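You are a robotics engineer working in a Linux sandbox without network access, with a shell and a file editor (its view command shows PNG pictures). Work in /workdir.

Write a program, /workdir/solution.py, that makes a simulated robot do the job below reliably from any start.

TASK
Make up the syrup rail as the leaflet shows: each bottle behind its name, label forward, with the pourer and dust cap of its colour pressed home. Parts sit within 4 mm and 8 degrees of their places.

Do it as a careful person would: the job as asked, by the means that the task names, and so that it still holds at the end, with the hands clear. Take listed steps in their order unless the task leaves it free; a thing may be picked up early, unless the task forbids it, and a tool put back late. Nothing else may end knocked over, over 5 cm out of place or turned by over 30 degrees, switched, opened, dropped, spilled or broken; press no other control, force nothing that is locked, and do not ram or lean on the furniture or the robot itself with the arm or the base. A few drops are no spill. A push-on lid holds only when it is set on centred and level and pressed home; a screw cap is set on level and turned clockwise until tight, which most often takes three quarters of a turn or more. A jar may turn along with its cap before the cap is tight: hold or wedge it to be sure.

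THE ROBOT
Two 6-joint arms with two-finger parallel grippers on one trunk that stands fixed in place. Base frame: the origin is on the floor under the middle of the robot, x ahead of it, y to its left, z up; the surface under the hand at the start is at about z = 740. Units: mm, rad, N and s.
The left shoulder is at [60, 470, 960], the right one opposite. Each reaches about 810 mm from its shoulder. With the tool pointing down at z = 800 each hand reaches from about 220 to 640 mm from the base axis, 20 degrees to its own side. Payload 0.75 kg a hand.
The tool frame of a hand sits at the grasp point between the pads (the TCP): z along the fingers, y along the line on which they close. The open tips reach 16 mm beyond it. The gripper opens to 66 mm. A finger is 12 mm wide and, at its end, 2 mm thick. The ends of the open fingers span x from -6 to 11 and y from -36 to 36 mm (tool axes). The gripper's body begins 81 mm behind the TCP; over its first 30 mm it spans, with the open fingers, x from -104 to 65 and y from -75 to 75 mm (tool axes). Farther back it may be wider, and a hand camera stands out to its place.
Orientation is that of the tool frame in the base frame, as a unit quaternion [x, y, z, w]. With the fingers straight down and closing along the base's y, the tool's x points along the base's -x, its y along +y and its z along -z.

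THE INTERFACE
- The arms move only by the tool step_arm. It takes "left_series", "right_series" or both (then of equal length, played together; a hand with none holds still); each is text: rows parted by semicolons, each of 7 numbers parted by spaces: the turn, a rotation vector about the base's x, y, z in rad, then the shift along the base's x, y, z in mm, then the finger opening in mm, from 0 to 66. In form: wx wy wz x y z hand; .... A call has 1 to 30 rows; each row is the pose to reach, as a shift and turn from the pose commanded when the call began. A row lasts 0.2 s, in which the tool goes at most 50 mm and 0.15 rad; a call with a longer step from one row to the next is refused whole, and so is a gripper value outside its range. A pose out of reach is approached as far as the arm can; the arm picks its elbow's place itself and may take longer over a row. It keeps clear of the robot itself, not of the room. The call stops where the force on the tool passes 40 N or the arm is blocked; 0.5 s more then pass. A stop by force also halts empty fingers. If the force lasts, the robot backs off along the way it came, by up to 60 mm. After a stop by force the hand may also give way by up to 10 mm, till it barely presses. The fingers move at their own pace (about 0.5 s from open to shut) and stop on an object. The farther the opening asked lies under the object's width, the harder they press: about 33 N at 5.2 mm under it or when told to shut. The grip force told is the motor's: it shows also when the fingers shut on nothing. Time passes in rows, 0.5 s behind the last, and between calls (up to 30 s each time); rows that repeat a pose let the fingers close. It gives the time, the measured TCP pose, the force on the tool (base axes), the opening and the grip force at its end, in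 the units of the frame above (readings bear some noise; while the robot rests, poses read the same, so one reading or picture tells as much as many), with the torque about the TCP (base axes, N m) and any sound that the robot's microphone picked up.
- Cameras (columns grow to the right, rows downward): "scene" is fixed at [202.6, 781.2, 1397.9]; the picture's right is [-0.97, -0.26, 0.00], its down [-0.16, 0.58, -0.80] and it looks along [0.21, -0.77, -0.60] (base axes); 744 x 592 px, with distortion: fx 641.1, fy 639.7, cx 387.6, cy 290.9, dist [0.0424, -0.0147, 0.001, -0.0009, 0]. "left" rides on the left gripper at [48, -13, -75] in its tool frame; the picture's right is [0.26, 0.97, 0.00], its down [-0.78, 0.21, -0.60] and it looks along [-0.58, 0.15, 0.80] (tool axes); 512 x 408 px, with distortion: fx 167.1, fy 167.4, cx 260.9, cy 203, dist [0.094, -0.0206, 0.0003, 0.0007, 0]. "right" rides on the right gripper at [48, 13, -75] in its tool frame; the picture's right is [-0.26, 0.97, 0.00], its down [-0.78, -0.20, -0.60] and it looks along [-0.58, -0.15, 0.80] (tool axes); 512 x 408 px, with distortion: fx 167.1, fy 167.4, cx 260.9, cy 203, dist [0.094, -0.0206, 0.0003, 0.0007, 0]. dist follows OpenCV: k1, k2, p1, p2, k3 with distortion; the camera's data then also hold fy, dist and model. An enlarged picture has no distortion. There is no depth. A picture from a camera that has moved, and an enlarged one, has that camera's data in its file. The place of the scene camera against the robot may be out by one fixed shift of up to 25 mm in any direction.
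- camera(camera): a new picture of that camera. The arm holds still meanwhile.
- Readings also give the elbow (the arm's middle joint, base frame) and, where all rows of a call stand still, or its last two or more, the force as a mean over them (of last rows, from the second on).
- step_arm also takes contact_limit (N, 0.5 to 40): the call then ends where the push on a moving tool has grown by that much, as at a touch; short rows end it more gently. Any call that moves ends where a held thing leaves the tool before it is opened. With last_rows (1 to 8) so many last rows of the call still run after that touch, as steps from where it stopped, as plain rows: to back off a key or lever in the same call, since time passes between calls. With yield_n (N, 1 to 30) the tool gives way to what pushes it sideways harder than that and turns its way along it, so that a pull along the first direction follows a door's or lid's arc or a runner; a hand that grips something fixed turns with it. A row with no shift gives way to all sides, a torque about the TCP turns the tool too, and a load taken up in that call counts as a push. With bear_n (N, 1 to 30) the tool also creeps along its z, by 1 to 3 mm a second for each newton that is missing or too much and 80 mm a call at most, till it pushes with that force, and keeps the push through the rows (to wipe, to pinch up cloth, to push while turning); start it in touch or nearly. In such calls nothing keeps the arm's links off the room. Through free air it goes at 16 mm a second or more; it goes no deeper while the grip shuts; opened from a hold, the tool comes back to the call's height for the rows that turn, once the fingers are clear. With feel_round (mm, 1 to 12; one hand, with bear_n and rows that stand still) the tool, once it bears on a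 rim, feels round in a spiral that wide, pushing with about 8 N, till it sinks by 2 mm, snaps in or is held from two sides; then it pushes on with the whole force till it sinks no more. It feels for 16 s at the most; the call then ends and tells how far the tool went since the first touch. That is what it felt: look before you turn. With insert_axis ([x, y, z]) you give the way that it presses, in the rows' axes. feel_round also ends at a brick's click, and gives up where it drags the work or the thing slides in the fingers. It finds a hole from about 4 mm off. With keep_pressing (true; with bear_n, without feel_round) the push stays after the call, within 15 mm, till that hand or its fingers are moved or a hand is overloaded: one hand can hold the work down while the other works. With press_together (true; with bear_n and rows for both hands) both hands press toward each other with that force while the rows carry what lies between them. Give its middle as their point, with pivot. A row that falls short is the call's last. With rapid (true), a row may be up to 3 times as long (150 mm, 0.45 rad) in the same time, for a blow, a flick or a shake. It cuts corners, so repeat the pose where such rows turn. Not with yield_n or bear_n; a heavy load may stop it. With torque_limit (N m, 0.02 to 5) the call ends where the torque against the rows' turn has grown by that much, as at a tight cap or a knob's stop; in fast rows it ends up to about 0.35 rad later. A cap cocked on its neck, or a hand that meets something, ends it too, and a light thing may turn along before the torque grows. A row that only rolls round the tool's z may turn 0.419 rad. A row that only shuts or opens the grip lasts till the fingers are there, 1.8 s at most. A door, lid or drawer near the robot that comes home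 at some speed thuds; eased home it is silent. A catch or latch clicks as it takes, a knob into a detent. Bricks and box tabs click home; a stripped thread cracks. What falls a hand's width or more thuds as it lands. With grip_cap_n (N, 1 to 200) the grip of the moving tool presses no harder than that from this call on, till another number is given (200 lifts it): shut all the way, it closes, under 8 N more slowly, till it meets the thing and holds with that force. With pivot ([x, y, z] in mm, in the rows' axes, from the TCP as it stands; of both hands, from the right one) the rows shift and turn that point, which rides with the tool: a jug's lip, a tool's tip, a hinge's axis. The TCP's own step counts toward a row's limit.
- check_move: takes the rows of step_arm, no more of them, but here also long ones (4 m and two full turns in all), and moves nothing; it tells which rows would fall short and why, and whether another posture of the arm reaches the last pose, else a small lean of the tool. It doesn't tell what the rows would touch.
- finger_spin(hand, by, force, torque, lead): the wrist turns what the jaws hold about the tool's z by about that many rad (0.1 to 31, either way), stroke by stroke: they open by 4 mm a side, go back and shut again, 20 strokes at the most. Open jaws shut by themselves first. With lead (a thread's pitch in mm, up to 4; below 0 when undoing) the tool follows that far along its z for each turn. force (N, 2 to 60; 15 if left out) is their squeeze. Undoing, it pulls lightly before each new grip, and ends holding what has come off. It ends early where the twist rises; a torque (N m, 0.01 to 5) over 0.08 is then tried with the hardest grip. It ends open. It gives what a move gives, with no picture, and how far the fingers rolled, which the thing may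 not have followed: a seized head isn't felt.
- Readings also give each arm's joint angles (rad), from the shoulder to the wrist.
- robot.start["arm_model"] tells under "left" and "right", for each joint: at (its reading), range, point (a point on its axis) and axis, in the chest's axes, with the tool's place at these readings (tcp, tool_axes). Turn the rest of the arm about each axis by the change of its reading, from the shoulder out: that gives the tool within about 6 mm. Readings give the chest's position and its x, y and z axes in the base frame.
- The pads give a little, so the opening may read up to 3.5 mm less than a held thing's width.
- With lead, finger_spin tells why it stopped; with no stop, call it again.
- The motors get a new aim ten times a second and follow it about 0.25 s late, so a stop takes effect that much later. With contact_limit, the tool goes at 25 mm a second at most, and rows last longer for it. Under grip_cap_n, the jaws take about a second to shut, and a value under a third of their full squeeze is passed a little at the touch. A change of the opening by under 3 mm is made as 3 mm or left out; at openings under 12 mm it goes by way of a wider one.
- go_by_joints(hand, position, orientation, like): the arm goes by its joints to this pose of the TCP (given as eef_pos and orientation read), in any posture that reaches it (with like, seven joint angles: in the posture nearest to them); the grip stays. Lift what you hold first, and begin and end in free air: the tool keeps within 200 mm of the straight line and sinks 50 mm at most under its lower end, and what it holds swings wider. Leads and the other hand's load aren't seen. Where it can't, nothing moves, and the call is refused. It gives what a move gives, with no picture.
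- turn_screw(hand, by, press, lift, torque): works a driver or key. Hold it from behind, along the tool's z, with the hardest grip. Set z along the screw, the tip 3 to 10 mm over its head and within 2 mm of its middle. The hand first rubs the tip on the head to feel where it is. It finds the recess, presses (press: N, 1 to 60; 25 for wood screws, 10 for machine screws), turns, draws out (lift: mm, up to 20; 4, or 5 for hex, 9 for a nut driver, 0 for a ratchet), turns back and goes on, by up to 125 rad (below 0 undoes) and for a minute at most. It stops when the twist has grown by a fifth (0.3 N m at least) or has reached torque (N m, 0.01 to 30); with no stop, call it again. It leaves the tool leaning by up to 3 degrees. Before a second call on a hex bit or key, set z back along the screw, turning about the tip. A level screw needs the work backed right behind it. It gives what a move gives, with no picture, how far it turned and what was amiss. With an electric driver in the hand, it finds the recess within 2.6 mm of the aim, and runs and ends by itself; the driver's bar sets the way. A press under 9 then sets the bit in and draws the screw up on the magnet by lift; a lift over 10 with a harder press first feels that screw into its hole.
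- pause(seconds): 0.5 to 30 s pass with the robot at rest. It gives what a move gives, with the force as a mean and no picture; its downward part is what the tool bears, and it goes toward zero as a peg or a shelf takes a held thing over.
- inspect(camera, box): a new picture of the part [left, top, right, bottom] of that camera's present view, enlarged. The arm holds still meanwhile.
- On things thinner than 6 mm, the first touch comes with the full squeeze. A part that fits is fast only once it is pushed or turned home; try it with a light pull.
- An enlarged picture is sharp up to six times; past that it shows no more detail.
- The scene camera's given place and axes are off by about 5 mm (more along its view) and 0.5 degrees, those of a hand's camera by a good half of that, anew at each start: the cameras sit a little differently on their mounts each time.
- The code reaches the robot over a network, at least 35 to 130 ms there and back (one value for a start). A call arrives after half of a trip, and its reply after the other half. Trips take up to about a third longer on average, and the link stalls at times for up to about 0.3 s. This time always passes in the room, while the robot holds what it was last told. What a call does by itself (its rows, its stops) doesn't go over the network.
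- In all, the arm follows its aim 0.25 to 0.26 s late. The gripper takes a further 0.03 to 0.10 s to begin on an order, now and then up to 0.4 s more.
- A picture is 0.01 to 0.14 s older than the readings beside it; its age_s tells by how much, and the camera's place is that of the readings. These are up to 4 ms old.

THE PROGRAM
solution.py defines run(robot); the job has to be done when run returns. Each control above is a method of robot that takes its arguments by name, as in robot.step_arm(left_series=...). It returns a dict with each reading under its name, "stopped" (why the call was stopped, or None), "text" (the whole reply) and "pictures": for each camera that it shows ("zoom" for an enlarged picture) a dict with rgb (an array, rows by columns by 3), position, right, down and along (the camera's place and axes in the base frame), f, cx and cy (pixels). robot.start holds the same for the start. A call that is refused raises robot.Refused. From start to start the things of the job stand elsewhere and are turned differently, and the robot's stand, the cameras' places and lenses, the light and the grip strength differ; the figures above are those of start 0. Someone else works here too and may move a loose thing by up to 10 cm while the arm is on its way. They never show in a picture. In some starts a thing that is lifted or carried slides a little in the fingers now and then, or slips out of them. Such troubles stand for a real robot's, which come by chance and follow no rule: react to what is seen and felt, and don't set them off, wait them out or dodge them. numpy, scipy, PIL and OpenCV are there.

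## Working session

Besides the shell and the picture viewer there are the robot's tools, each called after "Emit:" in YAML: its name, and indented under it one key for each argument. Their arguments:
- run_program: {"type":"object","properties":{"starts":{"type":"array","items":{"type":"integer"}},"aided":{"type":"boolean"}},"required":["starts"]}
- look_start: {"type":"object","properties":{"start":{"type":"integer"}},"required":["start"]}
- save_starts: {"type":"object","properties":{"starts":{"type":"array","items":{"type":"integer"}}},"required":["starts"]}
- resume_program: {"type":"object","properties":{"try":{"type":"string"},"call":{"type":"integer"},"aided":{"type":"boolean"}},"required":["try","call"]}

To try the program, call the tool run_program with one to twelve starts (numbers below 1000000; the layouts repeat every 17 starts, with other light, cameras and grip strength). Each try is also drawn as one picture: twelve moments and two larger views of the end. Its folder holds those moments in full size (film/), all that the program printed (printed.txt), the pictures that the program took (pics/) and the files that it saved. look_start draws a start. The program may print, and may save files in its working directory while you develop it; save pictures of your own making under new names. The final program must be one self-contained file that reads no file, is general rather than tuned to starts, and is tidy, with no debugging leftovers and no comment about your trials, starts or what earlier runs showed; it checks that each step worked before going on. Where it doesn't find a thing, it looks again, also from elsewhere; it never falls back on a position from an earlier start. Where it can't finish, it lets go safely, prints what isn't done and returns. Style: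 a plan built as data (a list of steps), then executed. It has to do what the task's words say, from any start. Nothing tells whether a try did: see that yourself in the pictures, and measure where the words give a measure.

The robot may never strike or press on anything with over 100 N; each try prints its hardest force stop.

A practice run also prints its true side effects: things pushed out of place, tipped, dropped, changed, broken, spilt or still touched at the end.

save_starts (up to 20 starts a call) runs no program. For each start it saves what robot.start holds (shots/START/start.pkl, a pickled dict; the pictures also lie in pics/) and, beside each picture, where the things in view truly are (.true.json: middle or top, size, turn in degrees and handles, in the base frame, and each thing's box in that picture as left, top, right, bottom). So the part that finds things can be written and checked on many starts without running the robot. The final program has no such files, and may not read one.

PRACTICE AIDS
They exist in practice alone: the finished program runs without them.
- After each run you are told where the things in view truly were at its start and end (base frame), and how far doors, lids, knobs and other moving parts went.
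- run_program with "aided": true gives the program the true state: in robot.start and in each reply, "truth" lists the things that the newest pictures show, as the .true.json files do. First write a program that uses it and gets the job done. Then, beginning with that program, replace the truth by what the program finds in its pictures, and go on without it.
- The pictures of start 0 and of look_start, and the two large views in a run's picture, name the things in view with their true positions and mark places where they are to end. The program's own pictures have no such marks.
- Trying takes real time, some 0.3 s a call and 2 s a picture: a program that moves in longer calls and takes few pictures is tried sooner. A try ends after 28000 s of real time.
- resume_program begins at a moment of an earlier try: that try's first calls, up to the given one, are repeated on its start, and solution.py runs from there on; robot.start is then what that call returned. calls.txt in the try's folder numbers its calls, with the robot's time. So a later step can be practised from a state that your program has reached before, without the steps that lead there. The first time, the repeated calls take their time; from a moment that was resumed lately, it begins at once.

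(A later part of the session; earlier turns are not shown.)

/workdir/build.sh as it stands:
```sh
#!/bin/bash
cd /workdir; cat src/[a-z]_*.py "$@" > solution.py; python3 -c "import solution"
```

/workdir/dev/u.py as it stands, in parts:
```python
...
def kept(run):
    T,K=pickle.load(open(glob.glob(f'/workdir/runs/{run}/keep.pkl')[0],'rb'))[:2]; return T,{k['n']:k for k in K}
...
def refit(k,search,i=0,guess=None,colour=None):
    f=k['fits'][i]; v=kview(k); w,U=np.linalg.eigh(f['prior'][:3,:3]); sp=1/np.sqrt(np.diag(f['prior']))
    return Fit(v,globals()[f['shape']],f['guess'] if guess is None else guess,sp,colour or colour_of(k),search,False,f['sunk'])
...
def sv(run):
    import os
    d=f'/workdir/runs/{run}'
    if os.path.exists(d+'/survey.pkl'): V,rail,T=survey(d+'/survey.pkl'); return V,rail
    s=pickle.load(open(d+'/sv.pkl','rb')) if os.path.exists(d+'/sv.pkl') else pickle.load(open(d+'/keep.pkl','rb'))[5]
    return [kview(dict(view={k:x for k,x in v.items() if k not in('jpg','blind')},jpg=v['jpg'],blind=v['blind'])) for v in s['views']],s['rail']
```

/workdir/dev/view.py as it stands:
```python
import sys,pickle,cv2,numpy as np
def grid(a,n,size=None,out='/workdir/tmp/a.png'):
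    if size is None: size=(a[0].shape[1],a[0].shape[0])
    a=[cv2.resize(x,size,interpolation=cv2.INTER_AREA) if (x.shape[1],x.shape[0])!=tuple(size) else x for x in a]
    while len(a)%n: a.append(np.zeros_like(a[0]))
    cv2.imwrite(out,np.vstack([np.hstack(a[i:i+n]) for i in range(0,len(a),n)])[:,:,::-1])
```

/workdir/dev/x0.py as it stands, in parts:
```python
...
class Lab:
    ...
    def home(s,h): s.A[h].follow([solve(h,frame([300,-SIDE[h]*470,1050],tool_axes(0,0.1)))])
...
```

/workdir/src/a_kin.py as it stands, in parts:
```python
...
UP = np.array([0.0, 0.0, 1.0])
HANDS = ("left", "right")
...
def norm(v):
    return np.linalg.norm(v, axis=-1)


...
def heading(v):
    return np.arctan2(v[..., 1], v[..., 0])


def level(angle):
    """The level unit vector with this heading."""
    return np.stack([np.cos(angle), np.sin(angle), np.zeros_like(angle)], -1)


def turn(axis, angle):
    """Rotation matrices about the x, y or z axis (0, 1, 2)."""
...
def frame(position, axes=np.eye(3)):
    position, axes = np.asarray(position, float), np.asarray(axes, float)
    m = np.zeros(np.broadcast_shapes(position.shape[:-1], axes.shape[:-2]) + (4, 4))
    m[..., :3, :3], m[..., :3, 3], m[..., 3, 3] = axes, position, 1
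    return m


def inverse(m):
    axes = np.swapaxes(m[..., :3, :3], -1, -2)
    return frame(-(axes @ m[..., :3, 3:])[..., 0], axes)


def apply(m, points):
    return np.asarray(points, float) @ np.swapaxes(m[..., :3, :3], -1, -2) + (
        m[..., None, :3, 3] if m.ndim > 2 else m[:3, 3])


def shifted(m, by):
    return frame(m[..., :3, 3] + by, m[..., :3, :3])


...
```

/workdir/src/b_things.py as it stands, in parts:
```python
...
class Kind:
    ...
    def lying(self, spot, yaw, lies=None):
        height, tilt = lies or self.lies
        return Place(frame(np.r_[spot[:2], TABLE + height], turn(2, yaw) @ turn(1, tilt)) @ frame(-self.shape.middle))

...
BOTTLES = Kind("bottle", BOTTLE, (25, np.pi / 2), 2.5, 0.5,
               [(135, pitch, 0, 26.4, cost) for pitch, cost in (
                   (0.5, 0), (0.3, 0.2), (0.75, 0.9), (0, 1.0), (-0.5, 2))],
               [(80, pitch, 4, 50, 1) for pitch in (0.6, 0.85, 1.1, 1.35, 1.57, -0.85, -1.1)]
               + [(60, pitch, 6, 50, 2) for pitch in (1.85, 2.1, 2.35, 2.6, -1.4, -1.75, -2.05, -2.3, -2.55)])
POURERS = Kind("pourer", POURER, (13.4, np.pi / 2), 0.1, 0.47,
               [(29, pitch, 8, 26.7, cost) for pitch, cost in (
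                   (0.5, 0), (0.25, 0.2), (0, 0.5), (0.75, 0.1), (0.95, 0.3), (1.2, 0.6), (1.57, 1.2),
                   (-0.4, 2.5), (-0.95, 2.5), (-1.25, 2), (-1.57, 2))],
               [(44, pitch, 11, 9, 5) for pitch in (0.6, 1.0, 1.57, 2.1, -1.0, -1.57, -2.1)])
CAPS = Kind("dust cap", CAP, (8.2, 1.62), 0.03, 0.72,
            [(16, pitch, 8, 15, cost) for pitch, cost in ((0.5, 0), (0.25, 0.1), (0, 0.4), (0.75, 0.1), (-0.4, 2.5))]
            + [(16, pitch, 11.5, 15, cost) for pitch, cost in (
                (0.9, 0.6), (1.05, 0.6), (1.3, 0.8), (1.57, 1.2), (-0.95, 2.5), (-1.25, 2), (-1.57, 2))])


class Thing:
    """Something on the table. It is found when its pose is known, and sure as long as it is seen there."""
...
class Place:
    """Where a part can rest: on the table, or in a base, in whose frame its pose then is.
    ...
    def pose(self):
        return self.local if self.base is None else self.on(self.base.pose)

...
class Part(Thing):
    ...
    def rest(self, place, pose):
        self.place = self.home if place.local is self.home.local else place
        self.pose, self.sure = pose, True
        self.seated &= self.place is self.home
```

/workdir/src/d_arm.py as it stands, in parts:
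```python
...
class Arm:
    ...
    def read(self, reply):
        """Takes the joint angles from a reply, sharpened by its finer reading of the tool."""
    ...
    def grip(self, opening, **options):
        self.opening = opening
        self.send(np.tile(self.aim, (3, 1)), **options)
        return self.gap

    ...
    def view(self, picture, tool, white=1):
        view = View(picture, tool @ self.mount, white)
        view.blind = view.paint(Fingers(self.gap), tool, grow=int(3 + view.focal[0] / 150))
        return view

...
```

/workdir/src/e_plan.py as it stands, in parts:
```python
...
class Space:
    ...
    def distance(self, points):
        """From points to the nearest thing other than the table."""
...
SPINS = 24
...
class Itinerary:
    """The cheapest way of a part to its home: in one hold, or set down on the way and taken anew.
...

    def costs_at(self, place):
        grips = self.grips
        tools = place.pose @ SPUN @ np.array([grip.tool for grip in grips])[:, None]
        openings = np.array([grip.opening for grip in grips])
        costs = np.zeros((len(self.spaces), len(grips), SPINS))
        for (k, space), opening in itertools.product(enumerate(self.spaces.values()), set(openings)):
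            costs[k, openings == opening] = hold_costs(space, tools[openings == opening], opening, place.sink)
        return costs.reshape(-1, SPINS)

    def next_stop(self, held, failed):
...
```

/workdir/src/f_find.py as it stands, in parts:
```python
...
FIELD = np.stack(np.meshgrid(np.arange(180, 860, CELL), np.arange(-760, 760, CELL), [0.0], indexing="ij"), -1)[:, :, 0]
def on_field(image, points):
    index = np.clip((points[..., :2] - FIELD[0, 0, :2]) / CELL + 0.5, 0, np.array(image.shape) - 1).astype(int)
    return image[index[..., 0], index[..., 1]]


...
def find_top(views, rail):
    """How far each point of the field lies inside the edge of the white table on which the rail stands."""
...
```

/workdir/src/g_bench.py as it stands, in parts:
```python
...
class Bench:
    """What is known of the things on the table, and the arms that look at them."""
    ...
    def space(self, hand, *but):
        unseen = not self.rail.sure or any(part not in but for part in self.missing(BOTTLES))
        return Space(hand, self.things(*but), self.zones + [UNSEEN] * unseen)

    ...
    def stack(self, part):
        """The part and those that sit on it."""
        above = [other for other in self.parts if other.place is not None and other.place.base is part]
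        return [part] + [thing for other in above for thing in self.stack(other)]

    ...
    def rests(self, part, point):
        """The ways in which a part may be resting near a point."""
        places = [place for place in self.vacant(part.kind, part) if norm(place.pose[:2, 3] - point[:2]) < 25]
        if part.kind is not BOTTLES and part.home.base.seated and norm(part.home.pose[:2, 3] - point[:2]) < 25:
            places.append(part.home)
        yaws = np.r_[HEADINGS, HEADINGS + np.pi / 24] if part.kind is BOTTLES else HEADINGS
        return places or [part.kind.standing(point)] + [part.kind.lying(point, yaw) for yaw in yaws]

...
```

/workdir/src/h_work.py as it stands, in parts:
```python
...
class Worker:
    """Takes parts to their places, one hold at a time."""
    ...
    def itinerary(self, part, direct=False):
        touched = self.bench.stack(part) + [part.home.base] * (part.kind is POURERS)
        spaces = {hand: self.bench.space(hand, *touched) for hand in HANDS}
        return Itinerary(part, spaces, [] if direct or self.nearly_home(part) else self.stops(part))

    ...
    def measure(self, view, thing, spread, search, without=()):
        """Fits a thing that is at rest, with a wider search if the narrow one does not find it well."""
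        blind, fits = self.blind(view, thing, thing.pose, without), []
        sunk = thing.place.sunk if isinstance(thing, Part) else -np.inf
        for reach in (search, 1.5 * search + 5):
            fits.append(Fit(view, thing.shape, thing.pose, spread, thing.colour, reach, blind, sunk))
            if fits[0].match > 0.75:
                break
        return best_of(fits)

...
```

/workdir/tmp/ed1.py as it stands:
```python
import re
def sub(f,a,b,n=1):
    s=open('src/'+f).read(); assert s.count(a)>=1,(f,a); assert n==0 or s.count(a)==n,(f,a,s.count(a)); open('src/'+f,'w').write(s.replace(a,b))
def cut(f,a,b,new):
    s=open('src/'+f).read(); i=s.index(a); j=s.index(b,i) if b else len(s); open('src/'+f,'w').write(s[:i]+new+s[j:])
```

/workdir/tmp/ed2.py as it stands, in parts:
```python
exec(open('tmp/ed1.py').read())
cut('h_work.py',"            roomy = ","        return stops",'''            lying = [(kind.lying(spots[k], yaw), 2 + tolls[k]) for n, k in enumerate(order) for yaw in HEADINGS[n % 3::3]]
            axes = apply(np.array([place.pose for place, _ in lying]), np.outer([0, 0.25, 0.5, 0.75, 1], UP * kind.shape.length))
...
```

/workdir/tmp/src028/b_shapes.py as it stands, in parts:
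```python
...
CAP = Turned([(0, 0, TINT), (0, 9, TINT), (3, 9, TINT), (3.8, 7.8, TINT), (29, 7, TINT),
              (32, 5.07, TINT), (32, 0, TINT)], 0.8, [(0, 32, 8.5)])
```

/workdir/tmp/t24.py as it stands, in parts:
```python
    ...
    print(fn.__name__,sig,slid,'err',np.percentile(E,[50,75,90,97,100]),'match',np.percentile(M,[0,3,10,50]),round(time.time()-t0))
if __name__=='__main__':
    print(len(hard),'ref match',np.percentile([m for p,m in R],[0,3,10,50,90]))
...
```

```bash
cd /workdir; cat > dev/state.py <<'EOF'
exec(open('/workdir/dev/u.py').read())
import os
note=lambda *a,**k:None
class Arm0:
    def __init__(s,r,h): s.hand=h
Arm=Arm0
def base(run):
    f=f'/workdir/runs/{run}/base.pkl'
    if not os.path.exists(f):
        K=pickle.load(open(f'/workdir/runs/{run}/keep.pkl','rb')); V,rail=sv(run)
        pickle.dump((rail,K[5]['leaflet'],find_top(V,rail),K[6]),open(f,'wb'))
    return pickle.load(open(f,'rb'))
def state(run,t=None):
    rail,leaf,top,H=base(run); T={}
    for tt,n,c,y in H:
        if n not in T or (t is not None and tt<=t): T[n]=(np.array(c),np.radians(y or 0))
    b=Bench(None); W=rail@inverse(frame(np.r_[T['bottle rail'][0][:2],772],turn(2,T['bottle rail'][1])))
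    T={n:(apply(W,c),y+heading(W[:3,0])) for n,(c,y) in T.items()}
    b.rail.pose,b.leaflet.pose,b.top=rail,leaf,top
    c,y=T['pourer block']; b.block.pose=frame(np.r_[c[:2],758],turn(2,y)); b.rail.sure=b.block.sure=b.leaflet.sure=True
    (front, right, _), (_, left, _) = FIELD[top > 0].min(0), FIELD[top > 0].max(0)
    b.zones = [((front + 520, -1200, 700), (1400, 1200, 1600)), ((0, left + 40, 700), (1400, 1200, 900)),((0, -1200, 700), (1400, right - 40, 900))]
    for p in b.parts:
        c,y=T[p.name]
        if c[2]<740+p.kind.lies[0]+3: pl=p.kind.lying(c,y+LIE); p.rest(pl,pl.pose)
        else:
            pl=b.rests(p,c); pl=pl[0] if p.kind is BOTTLES or c[2]<800 else p.home
            p.rest(pl,pl.pose@frame(0*UP,turn(2,y-np.pi/2-heading(pl.pose[:3,0]))))
        p.seated=p.place is p.home
    return b
def seat(p): p.rest(p.home,p.home.pose); p.seated=True
LIE=0
EOF
python3 - <<'EOF'
exec(open('dev/state.py').read())
T,K=kept('029_start39'); P=K[148]['fits'][0]['pose']; print(np.degrees(heading(P[:3,2])),apply(P,CAP.middle))
b=state('029_start39',1180); w=Worker(b)
p=[p for p in b.parts if p.name=='blue dust cap'][0]; print(p.middle,np.degrees(heading(p.pose[:3,2])),[q.name for q in b.parts if not q.seated])
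EOF
```

```text
-57.29140905258486 [408.15 249.73 748.62]Traceback (most recent call last):
  File "<stdin>", line 3, in <module>
  File "<string>", line 20, in state
KeyError: 'pourer block'
```

```bash
cd /workdir; sed -i "s/c,y=T\['pourer block'\]; b.block.pose=frame(np.r_\[c\[:2\],758\],turn(2,y))/c,y=T0['blue pourer']; b.block.pose=W@frame(np.r_[c[:2],758],turn(2,y))/; s/    b=Bench(None); W=/    T0={n:(np.array(c),np.radians(y or 0)) for _,n,c,y in H[::-1]}\n    b=Bench(None); W=/" dev/state.py; python3 - <<'EOF'
exec(open('dev/state.py').read())
b=state('029_start39',1180); w=Worker(b)
p=[p for p in b.parts if p.name=='blue dust cap'][0]; print(p.middle,np.degrees(heading(p.pose[:3,2])),[q.name for q in b.parts if not q.seated])
P0=p.pose
for dy in(-6,-3,0,3,6):
    p.pose=frame(apply(P0,CAP.middle),turn(2,np.radians(dy))@P0[:3,:3])@frame(-CAP.middle)
    t=time.time(); it=w.itinerary(p); print(dy,it.cost,it.hand,it.grip.pitch,len(it.places),round(time.time()-t,1))
pick=it.costs[:,0]
for (h,g),c in zip(it.holds,pick):
    if np.isfinite(c).any(): print(h,g.pitch,np.flatnonzero(np.isfinite(c)),c[np.isfinite(c)].round(1))
st=[k for k,pl in enumerate(it.places) if k>1 and pl.pose[2,2]>.9]; ly=[k for k,pl in enumerate(it.places) if k>1 and pl.pose[2,2]<.9]
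print(len(st),len(ly),np.isfinite(it.onward[st]).sum(),np.isfinite(it.onward[ly]).sum())
for i,(h,g) in enumerate(it.holds): print(h,g.pitch,'home',it.costs[i,1].min().round(1),'stand',np.isfinite(it.costs[i,st].min(1)).sum(),'lie',np.isfinite(it.costs[i,ly].min(1)).sum())
EOF
```

```text
[410.19 249.91 748.2 ] -57.66070704441618 ['blue dust cap']
-6 10.028514738415078 left 1.57 222 5.8
-3 10.535771383054426 left 1.57 222 5.8
0 11.908126239766013 left 1.57 222 6.0
3 11.906076652236345 left 1.57 226 5.9
6 11.904330190790882 left 1.57 226 6.1
left 1.57 [2] [4.7]
left -1.57 [14] [5.2]
80 144 70 125
left 0.5 home inf stand 46 lie 0
left 0.25 home inf stand 43 lie 0
left 0 home inf stand 43 lie 0
left 0.75 home 1.6 stand 47 lie 0
left -0.4 home inf stand 46 lie 0
left 0.9 home 1.5 stand 47 lie 47
left 1.05 home 1.6 stand 46 lie 54
left 1.3 home 1.7 stand 0 lie 69
left 1.57 home 2.0 stand 0 lie 81
left -0.95 home 1.7 stand 0 lie 55
left -1.25 home 1.6 stand 0 lie 71
left -1.57 home 1.6 stand 0 lie 80
right 0.5 home 1.2 stand 22 lie 0
right 0.25 home 1.2 stand 20 lie 0
right 0 home inf stand 17 lie 0
right 0.75 home 1.4 stand 24 lie 0
right -0.4 home 1.6 stand 22 lie 0
right 0.9 home 1.6 stand 24 lie 19
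right 1.05 home 1.7 stand 24 lie 24
right 1.3 home 1.7 stand 0 lie 31
right 1.57 home 1.7 stand 0 lie 38
right -0.95 home 1.6 stand 0 lie 21
right -1.25 home 1.6 stand 0 lie 32
right -1.57 home 1.5 stand 0 lie 39
```

```bash
cd /workdir; cat > dev/pick.py <<'EOF'
exec(open('dev/state.py').read())
RUNS={}
for d in sorted(glob.glob('runs/02[5-9]_start*')+glob.glob('runs/03*_start*')):
    if os.path.exists(d+'/keep.pkl'):
        K=pickle.load(open(d+'/keep.pkl','rb'))
        if len(K)>6 and K[6]: RUNS[int(d.split('start')[1])%17]=d[5:]
def picks(w,p):
    it=Itinerary.__new__(Itinerary); touched=w.bench.stack(p)
    it.spaces={h:w.bench.space(h,*touched) for h in HANDS}; it.grips=p.kind.grips+p.kind.fallen*(not p.upright)
    return it.costs_at(Place(p.pose,sink=p.place.sink))
if __name__=='__main__':
  rng=np.random.default_rng(0)
  for L in sorted(RUNS):
    b=state(RUNS[L]); w=Worker(b); out=[]
    for kind in(BOTTLES,POURERS,CAPS):
        ps=[p for p in b.parts if p.kind is kind]
        for p in ps:
            saved=[(q,q.place,q.pose) for q in ps]
            for q in ps:
                if q is not p: seat(q)
            c=picks(w,p); n=np.isfinite(c).sum(); P0=p.pose; bad=tot=0
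            if p.place.base is None:
                sp=b.space('left',p)
                while tot<25:
                    d=rng.uniform(30,100)*level(rng.uniform(0,7)); P=shifted(P0,d); m=apply(P,p.shape.middle)
                    ax=apply(P,np.outer([0,.5,1],UP*p.shape.length))
                    if on_field(b.top,m)<25 or sp.distance(ax).min()<p.shape.r.max()+10: continue
                    p.pose=P; tot+=1; bad+=not np.isfinite(picks(w,p)).any()
            if n<6 or bad: out.append(f"{p.name}{'' if P0[2,2]>.9 else '(L)'}: n={n} c={c.min():.1f} moved {bad}/{tot}")
            for q,pl,P in saved: q.rest(pl,P); q.seated=False
        for p in ps: seat(p)
    print(L,RUNS[L],'; '.join(out).replace(' dust cap','C').replace(' bottle','B').replace(' pourer','P'),flush=True)
EOF
time python3 dev/pick.py
```

```text
0 025_start17 redC(L): n=3 c=1.3 moved 2/25
1 026_start18 honeyB: n=7 c=0.0 moved 6/25
2 026_start19 
3 028_start37 berryB: n=18 c=0.1 moved 1/25
4 028_start38 honeyB: n=5 c=0.0 moved 8/25
5 029_start39 berryB: n=19 c=0.1 moved 1/25; blueC(L): n=3 c=4.7 moved 0/25
6 029_start40 honeyB: n=16 c=0.1 moved 1/25
7 029_start41 berryB: n=12 c=0.1 moved 5/25; greenC(L): n=4 c=1.3 moved 1/25
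8 029_start42 honeyB: n=0 c=inf moved 14/25; orgeatB: n=19 c=0.1 moved 2/25
9 029_start43 greenC(L): n=7 c=3.6 moved 1/25
10 029_start44 
11 029_start45 
12 029_start46 redC(L): n=3 c=2.4 moved 2/25
13 029_start47 redC(L): n=6 c=3.0 moved 1/25
14 029_start48 
15 029_start49 berryB: n=20 c=0.1 moved 2/25
16 029_start50 honeyB: n=23 c=0.0 moved 1/25
real	2m29.005s
user	4m11.540s
sys	0m12.283s
```

```bash
cd /workdir; cat > tmp/e2.py <<'EOF'
exec(open('tmp/ed1.py').read())
sub('b_things.py','(0.5, 0), (0.3, 0.2), (0.75, 0.9), (0, 1.0), (-0.5, 2))],','(0.5, 0), (0.3, 0.2), (0.75, 0.9), (0, 1.0), (-0.5, 2), (1.0, 3), (1.25, 4), (1.5, 5))],')
sub('b_things.py','''(-0.95, 2.5), (-1.25, 2), (-1.57, 2))])


class Thing''','''(-0.95, 2.5), (-1.25, 2), (-1.57, 2))],
            [(16, pitch, 11.5, 15, 2) for pitch in (1.9, 2.2, -1.9, -2.2)])


class Thing''')
EOF
python3 tmp/e2.py; time OMP_NUM_THREADS=1 OPENBLAS_NUM_THREADS=1 python3 dev/pick.py
```

```text
0 025_start17 
1 026_start18 honeyB: n=22 c=0.0 moved 3/25
2 026_start19 
3 028_start37 
4 028_start38 honeyB: n=18 c=0.0 moved 3/25
5 029_start39 
6 029_start40 
7 029_start41 
8 029_start42 honeyB: n=10 c=1.2 moved 6/25
9 029_start43 
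10 029_start44 
11 029_start45 
12 029_start46 
13 029_start47 
14 029_start48 
15 029_start49 
16 029_start50 
real	3m0.032s
user	2m36.192s
sys	0m19.543s
```

```bash
cd /workdir; cat > tmp/t.py <<'EOF'
__name__='x'; exec(open('dev/pick.py').read())
rng=np.random.default_rng(1)
for L in (1,4,8):
    b=state(RUNS[L]); w=Worker(b); ps=[p for p in b.parts if p.kind is BOTTLES]; p=ps[1]
    for q in ps:
        if q is not p: seat(q)
    P0=p.pose; print(L,P0[:2,3],'leaf',b.leaflet.pose[:2,3],np.degrees(heading(b.leaflet.pose[:3,0])),b.zones[0][0]); sp=b.space('left',p)
    for dx in range(100,-41,-20):
        row=''
        for dy in range(100,-101,-20):
            p.pose=shifted(P0,[dx,dy,0]); ax=apply(p.pose,np.outer([0,.5,1],UP*140))
            c=picks(w,p).reshape(2,-1,24).min((0,2)); c=c+[g.cost for g in BOTTLES.grips]
            row+='    x' if sp.distance(ax).min()<30 else '   --' if np.isinf(c.min()) else f'{BOTTLES.grips[c.argmin()].pitch:5.2f}'
        print(f'{dx:4d}',row)
    p.pose=P0; t=time.time(); it=w.itinerary(p); print(it.cost,it.hand,it.grip.pitch,time.time()-t)
EOF
OMP_NUM_THREADS=1 python3 tmp/t.py
```

```text
1 [694.79 209.99] leaf [690.34 -67.84] -93.0 (np.float64(872.0), -1200, 700)
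 100  1.00 1.00   --   --   --   --   --   --    x    x    x
  80  1.00 1.00 1.00 1.00 1.00 1.25   --   --    x    x    x
  60  0.75 0.75 0.75 0.75 1.00 1.00 1.00 1.00    x    x    x
  40  0.75 0.75 0.75 0.75 0.75 0.75 1.00 1.00    x    x    x
  20  0.75 0.75 0.75 0.75 0.75 0.75 0.75    x    x    x    x
   0  0.50 0.50 0.50 0.75 0.75 0.75 0.75    x    x    x    x
 -20  0.50 0.50 0.50 0.50 0.50 0.50 0.75 0.75    x    x    x
 -40  0.50 0.50 0.50 0.50 0.50 0.50 0.50 0.50 0.75 0.75 0.75
9.45206710489644 left 1.0 2.468742847442627
4 [693.71 202.04] leaf [ 636.13 -119.7 ] -95.0 (np.float64(828.0), -1200, 700)
 100  1.00 1.00   --   --   --   --   --   --   --   --   --
  80  1.00 1.00 1.00 1.00 1.00 1.25   --   --   --   --   --
  60  0.75 0.75 0.75 1.00 1.00 1.00 1.00 1.00   --   --    x
  40  0.75 0.75 0.75 0.75 0.75 0.75 1.00 1.00 1.00 1.00    x
  20  0.75 0.75 0.75 0.75 0.75 0.75 0.75 0.75 1.00 1.00    x
   0  0.50 0.50 0.50 0.75 0.75 0.75 0.75 0.75 0.75 0.75    x
 -20  0.50 0.50 0.50 0.50 0.50 0.50 0.75 0.75 0.75 0.75    x
 -40  0.50 0.50 0.50 0.50 0.50 0.50 0.50 0.50 0.75 0.75    x
5.26325507305377 left 0.75 2.148858070373535
8 [696.25 105.15] leaf [ 701.18 -163.6 ] -92.0 (np.float64(868.0), -1200, 700)
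 100    --   --   --   --   --   --   --    x    x    x    x
  80  1.25   --   --   --   --   --   --    x    x    x    x
  60  1.00 1.00 1.00   --   --   --   --    x    x    x    x
  40  0.75 1.00 1.00 1.00 1.00   --   --    x    x    x    x
  20  0.75 0.75 0.75 1.00 1.00 1.00   --    x    x    x    x
   0  0.75 0.75 0.75 0.75 0.75 1.00 1.00    x    x    x    x
 -20  0.50 0.75 0.75 0.75 0.75 0.75 0.75 1.00 1.00 1.25   --
 -40  0.50 0.50 0.50 0.75 0.75 0.75 0.75 0.75 1.00 1.00 1.00
10.863936650502517 left 1.0 1.6155526638031006
```

```bash
cd /workdir; cat dev/enter.py; python3 dev/enter.py 029 | tail -40; dev/lg 029_start49 -n "REPLY.*(force|stop|block)"
```

```text
import sys,glob,re,numpy as np
R={}
for d in sorted(glob.glob(f'/workdir/runs/{sys.argv[1]}_start*'),key=lambda d:int(d.split('start')[1])):
    k=0
    for l in open(d+'/log.txt'):
        w=l.split()
        if len(w)<2: continue
        if w[1]=='LEG': kind=w[3]; name=w[2]; pitch=w[-2]
        if w[1]=='stop': k=0
        if w[1]=='TRUE': v=[float(x) for x in re.findall(r'-?\d+\.?\d*',l)[1:]]; t=w[0]
        if w[1]=='enter':
            z=float(re.findall(r'-?\d+\.?\d*',l)[3]); 
            R.setdefault(kind,[]).append((d.split('start')[1],t,name,pitch,k,np.hypot(*v[:2]),np.hypot(*v[2:4]),z>-3.5,v[:2])); k+=1
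for kind,r in R.items():
    f=[x for x in r if x[4]==0]
    print(kind,len(f),'first-try fails',sum(x[7] for x in f),'true off pct',np.percentile([x[5] for x in f],[50,90,100]).round(1),'arm',np.percentile([x[6] for x in f],[50,90,100]).round(1))
    if len(sys.argv)>2: print('  ','; '.join(f"s{x[0]}@{x[1]} p{x[3]} k{x[4]} {x[5]:.1f}" for x in r if x[7]))
bottle 63 first-try fails 15 true off pct [1.5 3.2 5. ] arm [0.8 1.9 3.4]
pourer 55 first-try fails 3 true off pct [1.  1.8 2.8] arm [0.5 1.1 2.6]
dust 55 first-try fails 5 true off pct [1.  2.  2.2] arm [0.4 1.5 2.5]
318:959 REPLY stopped in row 3 (right hand): the force on the tool passed its limit at 40 N (the reading 
347:1037 REPLY stopped in row 3 (left hand): the force on the tool passed its limit at 40 N (the readings snap
```

```bash
cd /workdir; sed -n '300,352p' runs/029_start49/log.txt | sed -E 's/ bottle/B/; s/ dust cap/C/; s/ pourer/P/; s/ +/ /g; s/\[ /[/g; s/ \]/]/g' | cut -c1-140; python3 dev/enter.py 029 v
```

```text
922 rest greenP 1.0 1.0 [-2.8 -3.4 -0.1] #114
925 rest greenP 0.97 1.0 [-0.1 -0.1 0.1] #115
929 grip greenP right 0.75 25.4 [0.2 -1.1 0.7] 
931 held greenP 0.94 0.81 [2.7 -0.1 7.4] [0.2 0.7 -0.] #116
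931 stop home [577. 2. 871.] 1.0 
931 vantage 1.1 [13. -32. 0.] 1.2 [0. 0. 0.] hover [np.float64(1.2)] 
937 held greenP 0.9 0.82 [2.7 -0.1 7.4] [-0. -0.1 0.] #117
937 target mintB 0.88 0.67 [-0.1 -0.5 0.1] #118
942 held greenP 0.84 0.82 [2.7 -0.1 7.4] [-0. 0.1 -0.] #119
942 target mintB 0.92 0.72 [-0. 0.1 -0.1] #120
948 TRUE [0. 0.] arm [-0.1 0.6] 
950 enter [-0. 1.4 -6.] [13.1 14.7 -0.2] 
952 down [0.4 1.4 1.7] [14.3 17. 2.] 
953 press 8 [0.5 0.9 1.4] [8.9 11.7 15.1] 
954 press 11 [0.4 0.7 1.2] [13.3 14.9 19.] 
955 press 14 [0. 0.3 1.3] [-11.2 -12.9 16.1] 
957 press 17 [-0. 0.2 1.2] [5. 5.6 22.4] 
958 press 20 [-0. 0.2 1.1] [7.7 7.7 26.] 
959 REPLY stopped in row 3 (right hand): the force on the tool passed its limit at 40 N (the reading 
959 press 23 [0.2 0.4 1.5] [-4.2 -5.6 -0.2] 
964 sits greenP 0.87 0.97 [0.1 0.1 1.3] False #121
964 LEG greenP left 0.75 4.6 
977 rest greenP 0.97 1.0 [-0.1 3.3 -0.8] #122
980 rest greenP 0.97 1.0 [-0.6 0.5 -0.] #123
992 grip greenP left 0.75 25.4 [0.7 0.2 -0.2] 
993 press 8 [-0.2 -0.9 -1.] [-9.8 9.8 10.5] 
994 press 11 [0.5 -1.3 -0.9] [6.9 -5.8 17.8] 
995 press 14 [-0.2 -1.7 -1.2] [2.4 -4.3 19.5] 
997 press 17 [0.1 -1. -1.3] [3.8 -3.4 21.9] 
998 press 20 [-0. -0.6 -1.4] [4.9 -4.8 23.6] 
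999 press 23 [-0.6 -0.4 -1.3] [2.5 -2.2 26.3] 
1000 press 26 [-0.7 -0.2 -1.7] [6.3 -6.6 29.3] 
1002 press 29 [-0.9 -0.2 -1.7] [8.3 -9.3 32.7] 
1003 press 32 [-1.1 -0. -1.8] [-2. 2.4 34.] 
1004 press 35 [-1.3 0.1 -1.9] [3.7 -3.3 36.1] 
1009 sits greenP 0.88 0.96 [-0.2 0.3 1.1] False #124
1009 LEG greenP left 0.75 4.5 
1013 rest greenP 0.96 1.0 [0.1 0. 0.1] #125
1015 rest greenP 0.96 1.0 [-1. 0.5 -0.3] #126
1027 grip greenP left 0.75 25.4 [-0.4 -0.1 -1.6] 
1028 press 8 [0.4 0.2 -0.6] [-2.7 1.7 11.5] 
1029 press 11 [0.5 0.2 -0.8] [11.8 -10.3 16.9] 
1031 press 14 [0.4 0.3 -0.8] [6.7 -4.6 17.5] 
1032 press 17 [0.5 0.3 -0.8] [9.6 -7.2 22.4] 
1033 press 20 [0.3 0.4 -1.] [12. -9.3 25.7] 
1034 press 23 [0.4 0.6 -1.3] [7. -5.5 26.3] 
1036 press 26 [0.4 0.6 -1.5] [1. 0.3 27.] 
1037 REPLY stopped in row 3 (left hand): the force on the tool passed its limit at 40 N (the readings snap 
1037 press 29 [-0.4 0.8 -1.6] [-4.9 3.3 -0.6] snap 
1040 sits greenP 0.87 0.94 [-0.2 0.1 -0.] True #127
1040 LEG blueC right 0.25 5.6 
1057 rest blueC 0.99 1.0 [0.8 -0.9 1.3] #128
1059 rest blueC 0.99 1.0 [-0.3 -0.3 0.] #129
bottle 63 first-try fails 15 true off pct [1.5 3.2 5. ] arm [0.8 1.9 3.4]
   s39@439 p0.75 k0 3.6; s39@462 p0.75 k1 2.2; s39@471 p0.75 k2 3.2; s39@482 p0.75 k3 3.2; s39@550 p0.5 k0 5.0; s40@390 p0.5 k0 1.2; s41@341 p0.5 k0 1.2; s41@361 p0.5 k1 1.4; s41@464 p0.5 k0 2.6; s41@484 p0.5 k1 2.6; s42@376 p0.5 k0 1.0; s43@242 p0.5 k0 2.4; s44@389 p0.5 k0 4.2; s44@410 p0.5 k1 2.2; s47@326 p0.5 k0 3.3; s48@248 p0.5 k0 0.4; s48@267 p0.5 k1 6.2; s48@282 p0.5 k2 5.0; s48@296 p0.5 k3 9.8; s48@311 p0.5 k4 7.2; s48@326 p0.5 k5 6.8; s48@457 p0.5 k0 0.9; s49@405 p0.75 k0 2.2; s49@426 p0.75 k1 2.2; s49@437 p0.75 k2 3.2; s49@446 p0.75 k3 1.4; s49@461 p0.75 k4 3.0; s49@476 p0.75 k5 1.4; s49@677 p0.75 k0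 2.0; s50@320 p0.75 k0 3.2; s50@388 p0.75 k0 1.8
pourer 55 first-try fails 3 true off pct [1.  1.8 2.8] arm [0.5 1.1 2.6]
   s39@684 p0.25 k0 1.0; s39@831 p0.5 k0 2.0; s47@762 p0.95 k0 2.8
dust 55 first-try fails 5 true off pct [1.  2.  2.2] arm [0.4 1.5 2.5]
   s39@1073 p1.05 k0 1.0; s40@1017 p1.05 k0 1.0; s44@1056 p0.5 k0 1.0; s46@837 p0.75 k0 2.2; s46@917 p0.75 k0 1.4
```

```bash
cd /workdir; dev/lg 029_start49 -E "LEG.*B|stop |target rail|TRUE|enter|down|TROUB|vantage" | awk '$1<760' | grep -A48 "LEG berry" | head -64
```

```text
359 LEG berryB right 0.75 8.2 
376 stop home [541. -142. 750.] 1.0 
376 vantage 1.6 [-69. 29. 0.] 1.8 [-32. 13. 0.] hover [np.float64(5.1)] 
393 target rail 1.0 0.3 [-0.2 0.8 0.1] #41
405 TRUE [2. 1.] arm [1.4 0.7] 
409 enter [2.9 0.8 0.8] [7.7 1.6 13.1] 
413 target rail 1.0 0.2 [-0.6 1. 0.8] #44
426 TRUE [2. 1.] arm [1.4 0.7] 
429 enter [1.3 1.1 0.] [8.9 1.6 13.8] 
437 TRUE [1. -3.] arm [-0.2 -0.5] 
440 enter [0.4 0.4 -0.1] [8.4 2.3 11.9] 
446 TRUE [1. 1.] arm [0. -0.5] 
449 enter [0.9 0.5 -0.1] [-0.2 -0.9 11.7] 
461 TRUE [3. 0.] arm [-0.5 0.3] 
465 enter [0.5 1.8 -0.1] [3. 0.5 12.3] 
476 TRUE [-1. -1.] arm [0. -0.3] 
479 enter [0.8 1.1 -0.9] [-8.9 -3.1 8.5] 
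481 TROUBLE the berryB does not go into its place 
483 stop table [612. -364. 740.] 1.0 
497 down [0.6 0.5 0.8] [3.5 -1.6 -0.3] 
500 LEG berryB right 0.5 4.2 
515 stop home [541. -142. 750.] 1.0 
515 vantage 0.8 [0. 0. 0.] 1.1 [32. -13. 0.] hover [np.float64(0.8)] 
522 target rail 0.79 0.28 [-0.1 0.2 1.1] #57
533 TRUE [0. 1.] arm [-0.3 1.8] 
535 enter [-0.4 0.7 -5.9] [3.7 2.6 -0.9] 
537 down [0.1 1.3 0.3] [3.3 1.2 1.3] 
540 LEG honeyB left 0.5 10.2 
560 stop table [480. -4. 740.] 1.0 
575 down [1.5 -1.6 0.3] [-3.2 1.8 -1.5] 
578 LEG honeyB right 0.5 4.6 
606 stop home [559. -70. 750.] 1.0 
606 vantage 0.9 [0. 0. 0.] 0.9 [-13. 32. 0.] hover [np.float64(0.9)] 
613 target rail 1.0 0.22 [0.5 -0.1 0.9] #69
624 TRUE [1.8 0.5] arm [0.4 1.2] 
626 enter [0.3 0.2 -4.9] [6.5 5.4 -2.] 
629 down [0.7 0.8 0.9] [-0.6 0.1 -0.6] 
632 LEG mintB right 0.75 6.2 
649 stop home [577. 2. 750.] 1.0 
649 vantage 1.6 [-106. 44. 0.] 2.2 [-69. 29. 0.] hover [np.float64(2.5)] 
663 target rail 0.86 0.17 [0.6 0.7 1.5] #76
677 TRUE [1.7 1.] arm [1.1 0.2] 
681 enter [1.2 1.2 -0.3] [-8.4 -6. 9.3] 
686 target rail 0.98 0.09 [0. 0.3 1.7] #79
692 TRUE [2.7 1.] arm [0.6 -0.2] 
694 enter [0. 0.9 -9.1] [18.4 12. -0.4] 
696 down [0.9 2.5 0.6] [8.5 7.3 -0.2] 
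719 stop home [521. -213. 872.] 1.0 
719 vantage 0.8 [37. 15. -25.] 1.0 [37. -15. -25.] hover [np.float64(1.2)] 
740 TRUE [-1. 0.] arm [-1.1 -0.] 
742 enter [0.4 0.4 -7.] [1.7 2.1 -2.] 
744 down [1.9 1. 2.] [3.7 2.5 1.7] 
```

```bash
cd /workdir; dev/lg 029_start48 -E "." | awk '$1>205 && $1<345' | cut -c1-100; python3 - <<'EOF'
import re,glob
for d in sorted(glob.glob('/workdir/runs/02[5689]_start*'),key=lambda d:int(d.split('start')[1])):
    P=[];C=[]
    try: L=open(d+'/log.txt').read().split('\n')
    except: continue
    for l in L:
        w=l.split()
        if len(w)>3 and w[1]=='LEG': kind=w[3]
        if len(w)>2 and w[1]=='press' and 'snap' in l: (P if kind=='pourer' else C).append(int(w[2]))
    print(d.split('/')[-1],P,C,end=' | ')
EOF
```

```text
206 rest orgeatB 0.82 1.0 [-1. 0.1 -0.5] #15
206 label 35 [0.5 1.6 3.9] 
206 LEG orgeatB right 0.5 4.2 
221 rest orgeatB 0.97 1.0 [2.6 0.6 1.1] #16
221 label 54 [-0.5 1.1 1.6] 
223 rest orgeatB 0.98 1.0 [0. -0.2 0.] #17
223 label 53 [0.5 1.6 1.1] 
228 grip orgeatB right 0.5 24.9 [0.3 0.4 -0.2] 
229 held orgeatB 0.98 0.82 [1.1 0.1 -0.3] [0.3 -0.1 0.] #18
229 label 51 [-0.2 1.1 1.6] 
229 stop home [553. -249. 750.] 1.0 
229 vantage 0.7 [0. 0. 0.] 1.0 [-13. -32. 0.] hover [np.float64(0.7)] 
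238 held orgeatB 0.87 0.82 [1. -0.1 -0.3] [-0. -0. 0.] #19
238 label 52 [0.8 1.1 1.1] 
238 target rail 0.94 0.25 [-0.5 0.2 -0.6] #20
238 held orgeatB 0.86 0.83 [1. -0. -0.3] [0. 0. -0.] #21
238 label 52 [0. 1.1 1.1] 
248 TRUE [0.3 -0.2] arm [0.6 -0.8] 
251 enter [3.4 1.6 1.2] [-6.1 -1.9 8.6] 
254 held orgeatB 0.85 0.83 [1. -0.1 -0.4] [0. 0.1 -0.] #22
254 label 52 [-0.5 0.6 1.1] 
254 target rail 0.77 0.36 [2.2 5.7 -5.6] #23
258 held orgeatB 0.87 0.82 [1.1 -0. -0.4] [0. 0. -0.] #24
258 label 51 [-0. 1.1 0.6] 
267 TRUE [2.3 5.8] arm [-0. -0.2] 
271 enter [3.6 2.5 6.7] [-1.2 0.2 15.7] 
272 held orgeatB 0.87 0.81 [1. -0.1 -0.7] [-0.1 -0.1 -0.] #25
272 label 52 [0.7 1.1 1.1] 
282 TRUE [1.3 4.8] arm [0.6 0.7] 
285 enter [2.4 2.5 6.3] [3.5 0.9 18.9] 
286 held orgeatB 0.87 0.81 [1. -0. -1.1] [-0.4 0.2 -0.] #26
286 label 51 [-0.8 0.6 1.1] 
296 TRUE [4.3 8.8] arm [1. 0.3] 
300 enter [3.4 2.4 6.5] [7. 1.4 21.] 
301 held orgeatB 0.89 0.81 [0.9 -0.1 -1.4] [-0.3 -0.1 0.] #27
301 label 52 [0.7 1.1 0.6] 
311 TRUE [5.3 4.8] arm [1.2 -0.] 
314 enter [2.6 2.4 6.4] [5.6 1.3 20.5] 
316 held orgeatB 0.85 0.81 [1. -0.1 -1.8] [-0.3 0.2 0.] #28
316 label 52 [-0.3 1.1 1.1] 
326 TRUE [0.3 6.8] arm [1. 0.] 
329 enter [3.6 1.7 6.6] [-3.5 -1.1 19.5] 
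330 TROUBLE the orgeatB does not go into its place 
332 held orgeatB 0.88 0.81 [0.8 -0.2 -2.2] [-0.2 -0.5 -0.] #29
332 label 53 [1. 0.6 1.1] 
332 stop table [372. 80. 740.] 1.0 
340 held orgeatB 0.97 0.81 [1. -0.1 -2.4] [-0.1 0.1 0.] #30
340 label 53 [-0.1 0.6 0.6] 
025_start17 [11, 20, 11, 23, 17] [11, 23, 17, 17, 14] | 026_start18 [17, 20, 20, 17] [] | 025_start18 [17, 20, 17, 17, 17] [17, 11, 17, 20, 20] | 026_start19 [] [] | 025_start20 [20, 20, 11, 14, 14] [20, 14, 14, 17, 23] | 026_start21 [14, 17, 20, 11] [] | 028_start21 [17, 17, 23, 14] [] | 026_start22 [14, 8, 20, 20] [] | 028_start22 [17, 14, 8, 26, 20] [11, 11, 17, 11, 23] | 025_start22 [] [] | 025_start23 [23, 14, 17, 14, 17] [11, 14, 14, 23, 23] | 025_start24 [14, 20, 20, 17, 20] [14, 11, 20, 17, 20] | 025_start25 [14, 14, 20, 17, 14] [11, 17, 14, 20, 14] | 028_start26 [20, 20, 14, 17, 20] [14, 17, 23, 8, 11] | 026_start26 [20, 11, 14, 20] [] | 028_start27 [20, 8, 14, 17, 17] [17, 8, 17, 14, 14] | 026_start27 [8, 20, 20, 14] [] | 026_start28 [20, 11, 11, 17] [] | 028_start28 [26, 17, 14, 17, 14] [14, 20, 17, 14, 11] | 025_start29 [17, 11, 14, 17, 20] [20, 11, 11, 17, 11] | 025_start30 [11, 20, 11, 20, 17] [14, 8, 17, 14, 14] | 028_start31 [17, 23, 14, 11, 17] [14, 14, 23, 23, 14] | 026_start31 [17, 17, 14, 17] [] | 025_start32 [11, 17, 11, 11, 17] [8, 14, 14, 20, 11] | 028_start37 [11, 23, 14, 23] [] | 028_start38 [17, 20, 14, 14] [] | 029_start39 [20, 14, 14, 17, 14] [11, 14, 23, 17, 14] | 029_start40 [29, 17, 14, 14, 26] [17, 8, 23, 17, 14] | 029_start41 [14, 17, 14, 20, 11] [11, 17, 17, 20, 23] | 029_start42 [] [] | 029_start43 [14, 14, 20, 14, 14] [8, 11, 11, 17, 11] | 029_start44 [14, 20, 14, 23, 20] [20, 11, 20, 11, 14] | 029_start45 [11, 14, 14, 20, 20] [17, 11, 11, 17, 14] | 029_start46 [20, 14, 20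, 14, 20] [8, 23, 11, 23, 20] | 029_start47 [11, 14, 17, 23, 20] [17, 20, 11, 20, 14] | 029_start48 [14, 14, 17, 20, 26] [14, 11, 11, 14, 14] | 029_start49 [14, 20, 14, 20, 29] [14, 17, 8, 14, 23] | 029_start50 [11, 20, 11, 23, 17] [20, 20, 11, 14, 17] | 
```

```bash
cd /workdir; cat > tmp/t.py <<'EOF'
exec(open('dev/u.py').read())
n=0
for run in sorted(glob.glob('runs/029_start*')):
    T,K=kept(run[5:])
    for k in K.values():
        if k['a'][0]=='target' and k['a'][1] in('rail','pourer block'):
            f=k['fits'][0]; n+=1
            a=refit(k,0,guess=f['pose']); fs=[refit(k,s) for s in (0,3,8,17)]
            b=max(fs,key=lambda f:f.match)
            pt=a.view.eye; pt=apply(inverse(a.pose),pt); pt=np.r_[np.clip(pt[0],-148,148),0,0]
            d=apply(b.pose,pt)-apply(a.pose,pt)
            if a.match<.85 or norm(d)>1: print(run[-2:],k['n'],k['a'][2:5],round(a.match,2),[round(float(x.match),2) for x in fs],d.round(1))
print(n)
EOF
OMP_NUM_THREADS=1 python3 tmp/t.py
```

```text
39 57 ['0.8', '0.12', '[ 2.4 -3.7 -3.8]'] 0.76 [0.74, 0.73, 0.8, 0.91] [-2.1  5.9  5.7]
39 60 ['0.88', '0.12', '[0.8 0.3 0.7]'] 0.83 [0.83, 0.83, 0.83, 0.86] [-0.1  0.   0.2]
40 42 ['0.8', '0.32', '[-2.4  1.8  0.3]'] 0.81 [0.84, 0.81, 0.81, 0.81] [ 0.3 -0.1 -0.6]
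41 33 ['0.89', '0.35', '[ 1.1 -0.3  0. ]'] 0.89 [0.91, 0.91, 0.89, 0.91] [-0.6  1.   1.8]
41 36 ['0.79', '0.27', '[1.6 1.1 2.8]'] 0.78 [0.71, 0.67, 0.67, 0.67] [-0.3  0.1 -0.8]
42 34 ['0.96', '0.32', '[-0.1  0.3  0.2]'] 0.9 [0.97, 0.97, 0.97, 0.97] [-2.7 -3.9  6.5]
44 20 ['0.95', '0.25', '[-0.5  0.2  0.2]'] 0.77 [0.92, 0.9, 0.91, 0.66] [ 0.  0. -0.]
47 35 ['0.77', '0.42', '[-0.  -0.7  0.8]'] 0.77 [0.78, 0.77, 0.77, 0.77] [ 0.  0. -0.]
47 62 ['0.91', '0.04', '[ 3.5 -0.   2.7]'] 0.96 [0.88, 0.88, 0.87, 0.92] [ 0.6  0.2 -1. ]
48 23 ['0.77', '0.36', '[ 2.2  5.7 -5.6]'] 0.78 [0.98, 0.65, 0.65, 0.66] [-2.2 -6.5  7.7]
49 57 ['0.79', '0.28', '[-0.1  0.2  1.1]'] 0.81 [0.81, 0.81, 0.81, 0.81] [ 0.   0.  -0.1]
50 41 ['0.81', '0.13', '[-0.7  0.6  1.9]'] 0.81 [0.81, 0.81, 0.81, 0.81] [ 0.  0. -0.]
50 55 ['0.86', '0.17', '[0.1 0.5 0.4]'] 0.81 [0.8, 0.8, 0.8, 0.81] [0.  0.  0.1]
78
```

```bash
cd /workdir; cat > tmp/e2.py <<'EOF'
exec(open('tmp/ed1.py').read())
sub('b_things.py',', (1.25, 4), (1.5, 5))],',', (1.25, 4))],')
sub('e_plan.py','''        return costs.reshape(-1, SPINS)
''','''        if self.part.kind is BOTTLES and place.pose[2, 2] < 0.9:
            costs[:, :len(BOTTLES.grips)] = np.inf
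        return costs.reshape(-1, SPINS)
''')
sub('e_plan.py','''    def costs_at(self, place):
''','''    def costs_at(self, place):
        """The cost of each hold at each spin; a lying bottle is not held by its neck."""
''')
sub('h_work.py','''        """Fits a thing that is at rest, with a wider search if the narrow one does not find it well."""''','''        """Fits a thing that is at rest, also with no search and a wider one as long as it is not found well."""''')
sub('h_work.py','''        for reach in (search, 1.5 * search + 5):
''','''        for reach in (search, 0, 1.5 * search + 5):
''')
sub('h_work.py','''            if fits[0].match > 0.75:
''','''            if fits[-1].match > 0.9:
''')
EOF
python3 tmp/e2.py; cat > tmp/t.py <<'EOF'
__name__='x'; exec(open('dev/pick.py').read())
for L in sorted(RUNS):
    b=state(RUNS[L]); w=Worker(b); out=[]
    for kind in(BOTTLES,POURERS,CAPS):
        ps=[p for p in b.parts if p.kind is kind]
        for p in ps:
            saved=[(q,q.place,q.pose) for q in ps]
            for q in ps:
                if q is not p: seat(q)
            it=w.itinerary(p,True)
            if it.cost>9: it=w.itinerary(p)
            if it.cost>11: out.append(f"{p.name}{'' if p.upright else '(L)'} {it.hand[0]} {it.grip.pitch} {it.cost:.1f}")
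            for q,pl,P in saved: q.rest(pl,P); q.seated=False
        for p in ps: seat(p)
    print(L,'; '.join(out).replace(' dust cap','C').replace(' bottle','B').replace(' pourer','P'),flush=True)
EOF
time OMP_NUM_THREADS=1 python3 tmp/t.py; cat dev/drop.py
```

```text
0 
1 
2 
3 
4 greenP r 0 11.1
5 mintB r 1.0 14.2; blueC(L) l 1.57 11.9
6 
7 
8 
9 greenP r 1.2 15.2
10 
11 
12 
13 
14 purpleC(L) l -1.57 19.2
15 
16 

# practice only: lets parts fall on purpose
class J: plan=None; legs={}; calls=0; rng=None
_leg=Worker.leg; _in_hand=Worker.in_hand
def leg(self,part,way):
    if J.plan is None:
        J.rng=np.random.default_rng(int(abs(self.bench.arms['left'].offsets).sum()*1e7))
        J.plan={POURERS:(J.rng.integers(1,5),0),CAPS:(J.rng.integers(1,5),0)}
    J.legs[part.kind]=J.legs.get(part.kind,0)+1; J.calls=0
    return _leg(self,part,way)
def in_hand(self,arm,grip):
    kind=arm.part.kind
    if kind in J.plan and J.legs[kind]>=J.plan[kind][0] and J.calls==J.plan[kind][1] and grip.width!=50:
        k=J.plan.pop(kind)[1]; t=arm.tool; r=J.rng
        if k==0:
            yaw=heading(t[:3,2])+r.normal(0,0.9)
            with contextlib.suppress(Trouble): arm.move(frame(t[:3,3]+UP*r.uniform(0,15),swing(UP,unit(UP+level(yaw)*(.45 if kind is BOTTLES else .15)))@t[:3,:3]))
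        arm.grip(66); arm.move(shifted(arm.tool,UP*40)); arm.grip(0)
        note('DROP',arm.part.name,k); arm.look()
        x=D.T.get(arm.part.name); note('FELL',x and (x['centre'],x['tilt']))
        raise Trouble('dropped')
    J.calls+=1
    return _in_hand(self,arm,grip)
Worker.leg=leg; Worker.in_hand=in_hand
real	3m10.852s
user	2m49.551s
sys	0m16.922s
```

```bash
cd /workdir; cat > dev/far.py <<'EOF'

# practice only: prefers the rare grips at the first pick
_costs_at=Itinerary.costs_at
def costs_at(self,place):
    c=_costs_at(self,place); p=self.part
    if place is self.places[0] and p.tries==0:
        pit=np.abs([g.pitch for _,g in self.holds])
        if p.kind is CAPS and not p.upright: c[pit<(1.6 if p.colour in('red','yellow') else 2)]+=12
        if p.kind is BOTTLES and p.colour in('yellow','red'): c[pit<(0.9 if p.colour=='yellow' else 1.1)]+=9
    return c
Itinerary.costs_at=costs_at
EOF
./build.sh dev/note.py dev/far.py
```

```text
(no output)
```

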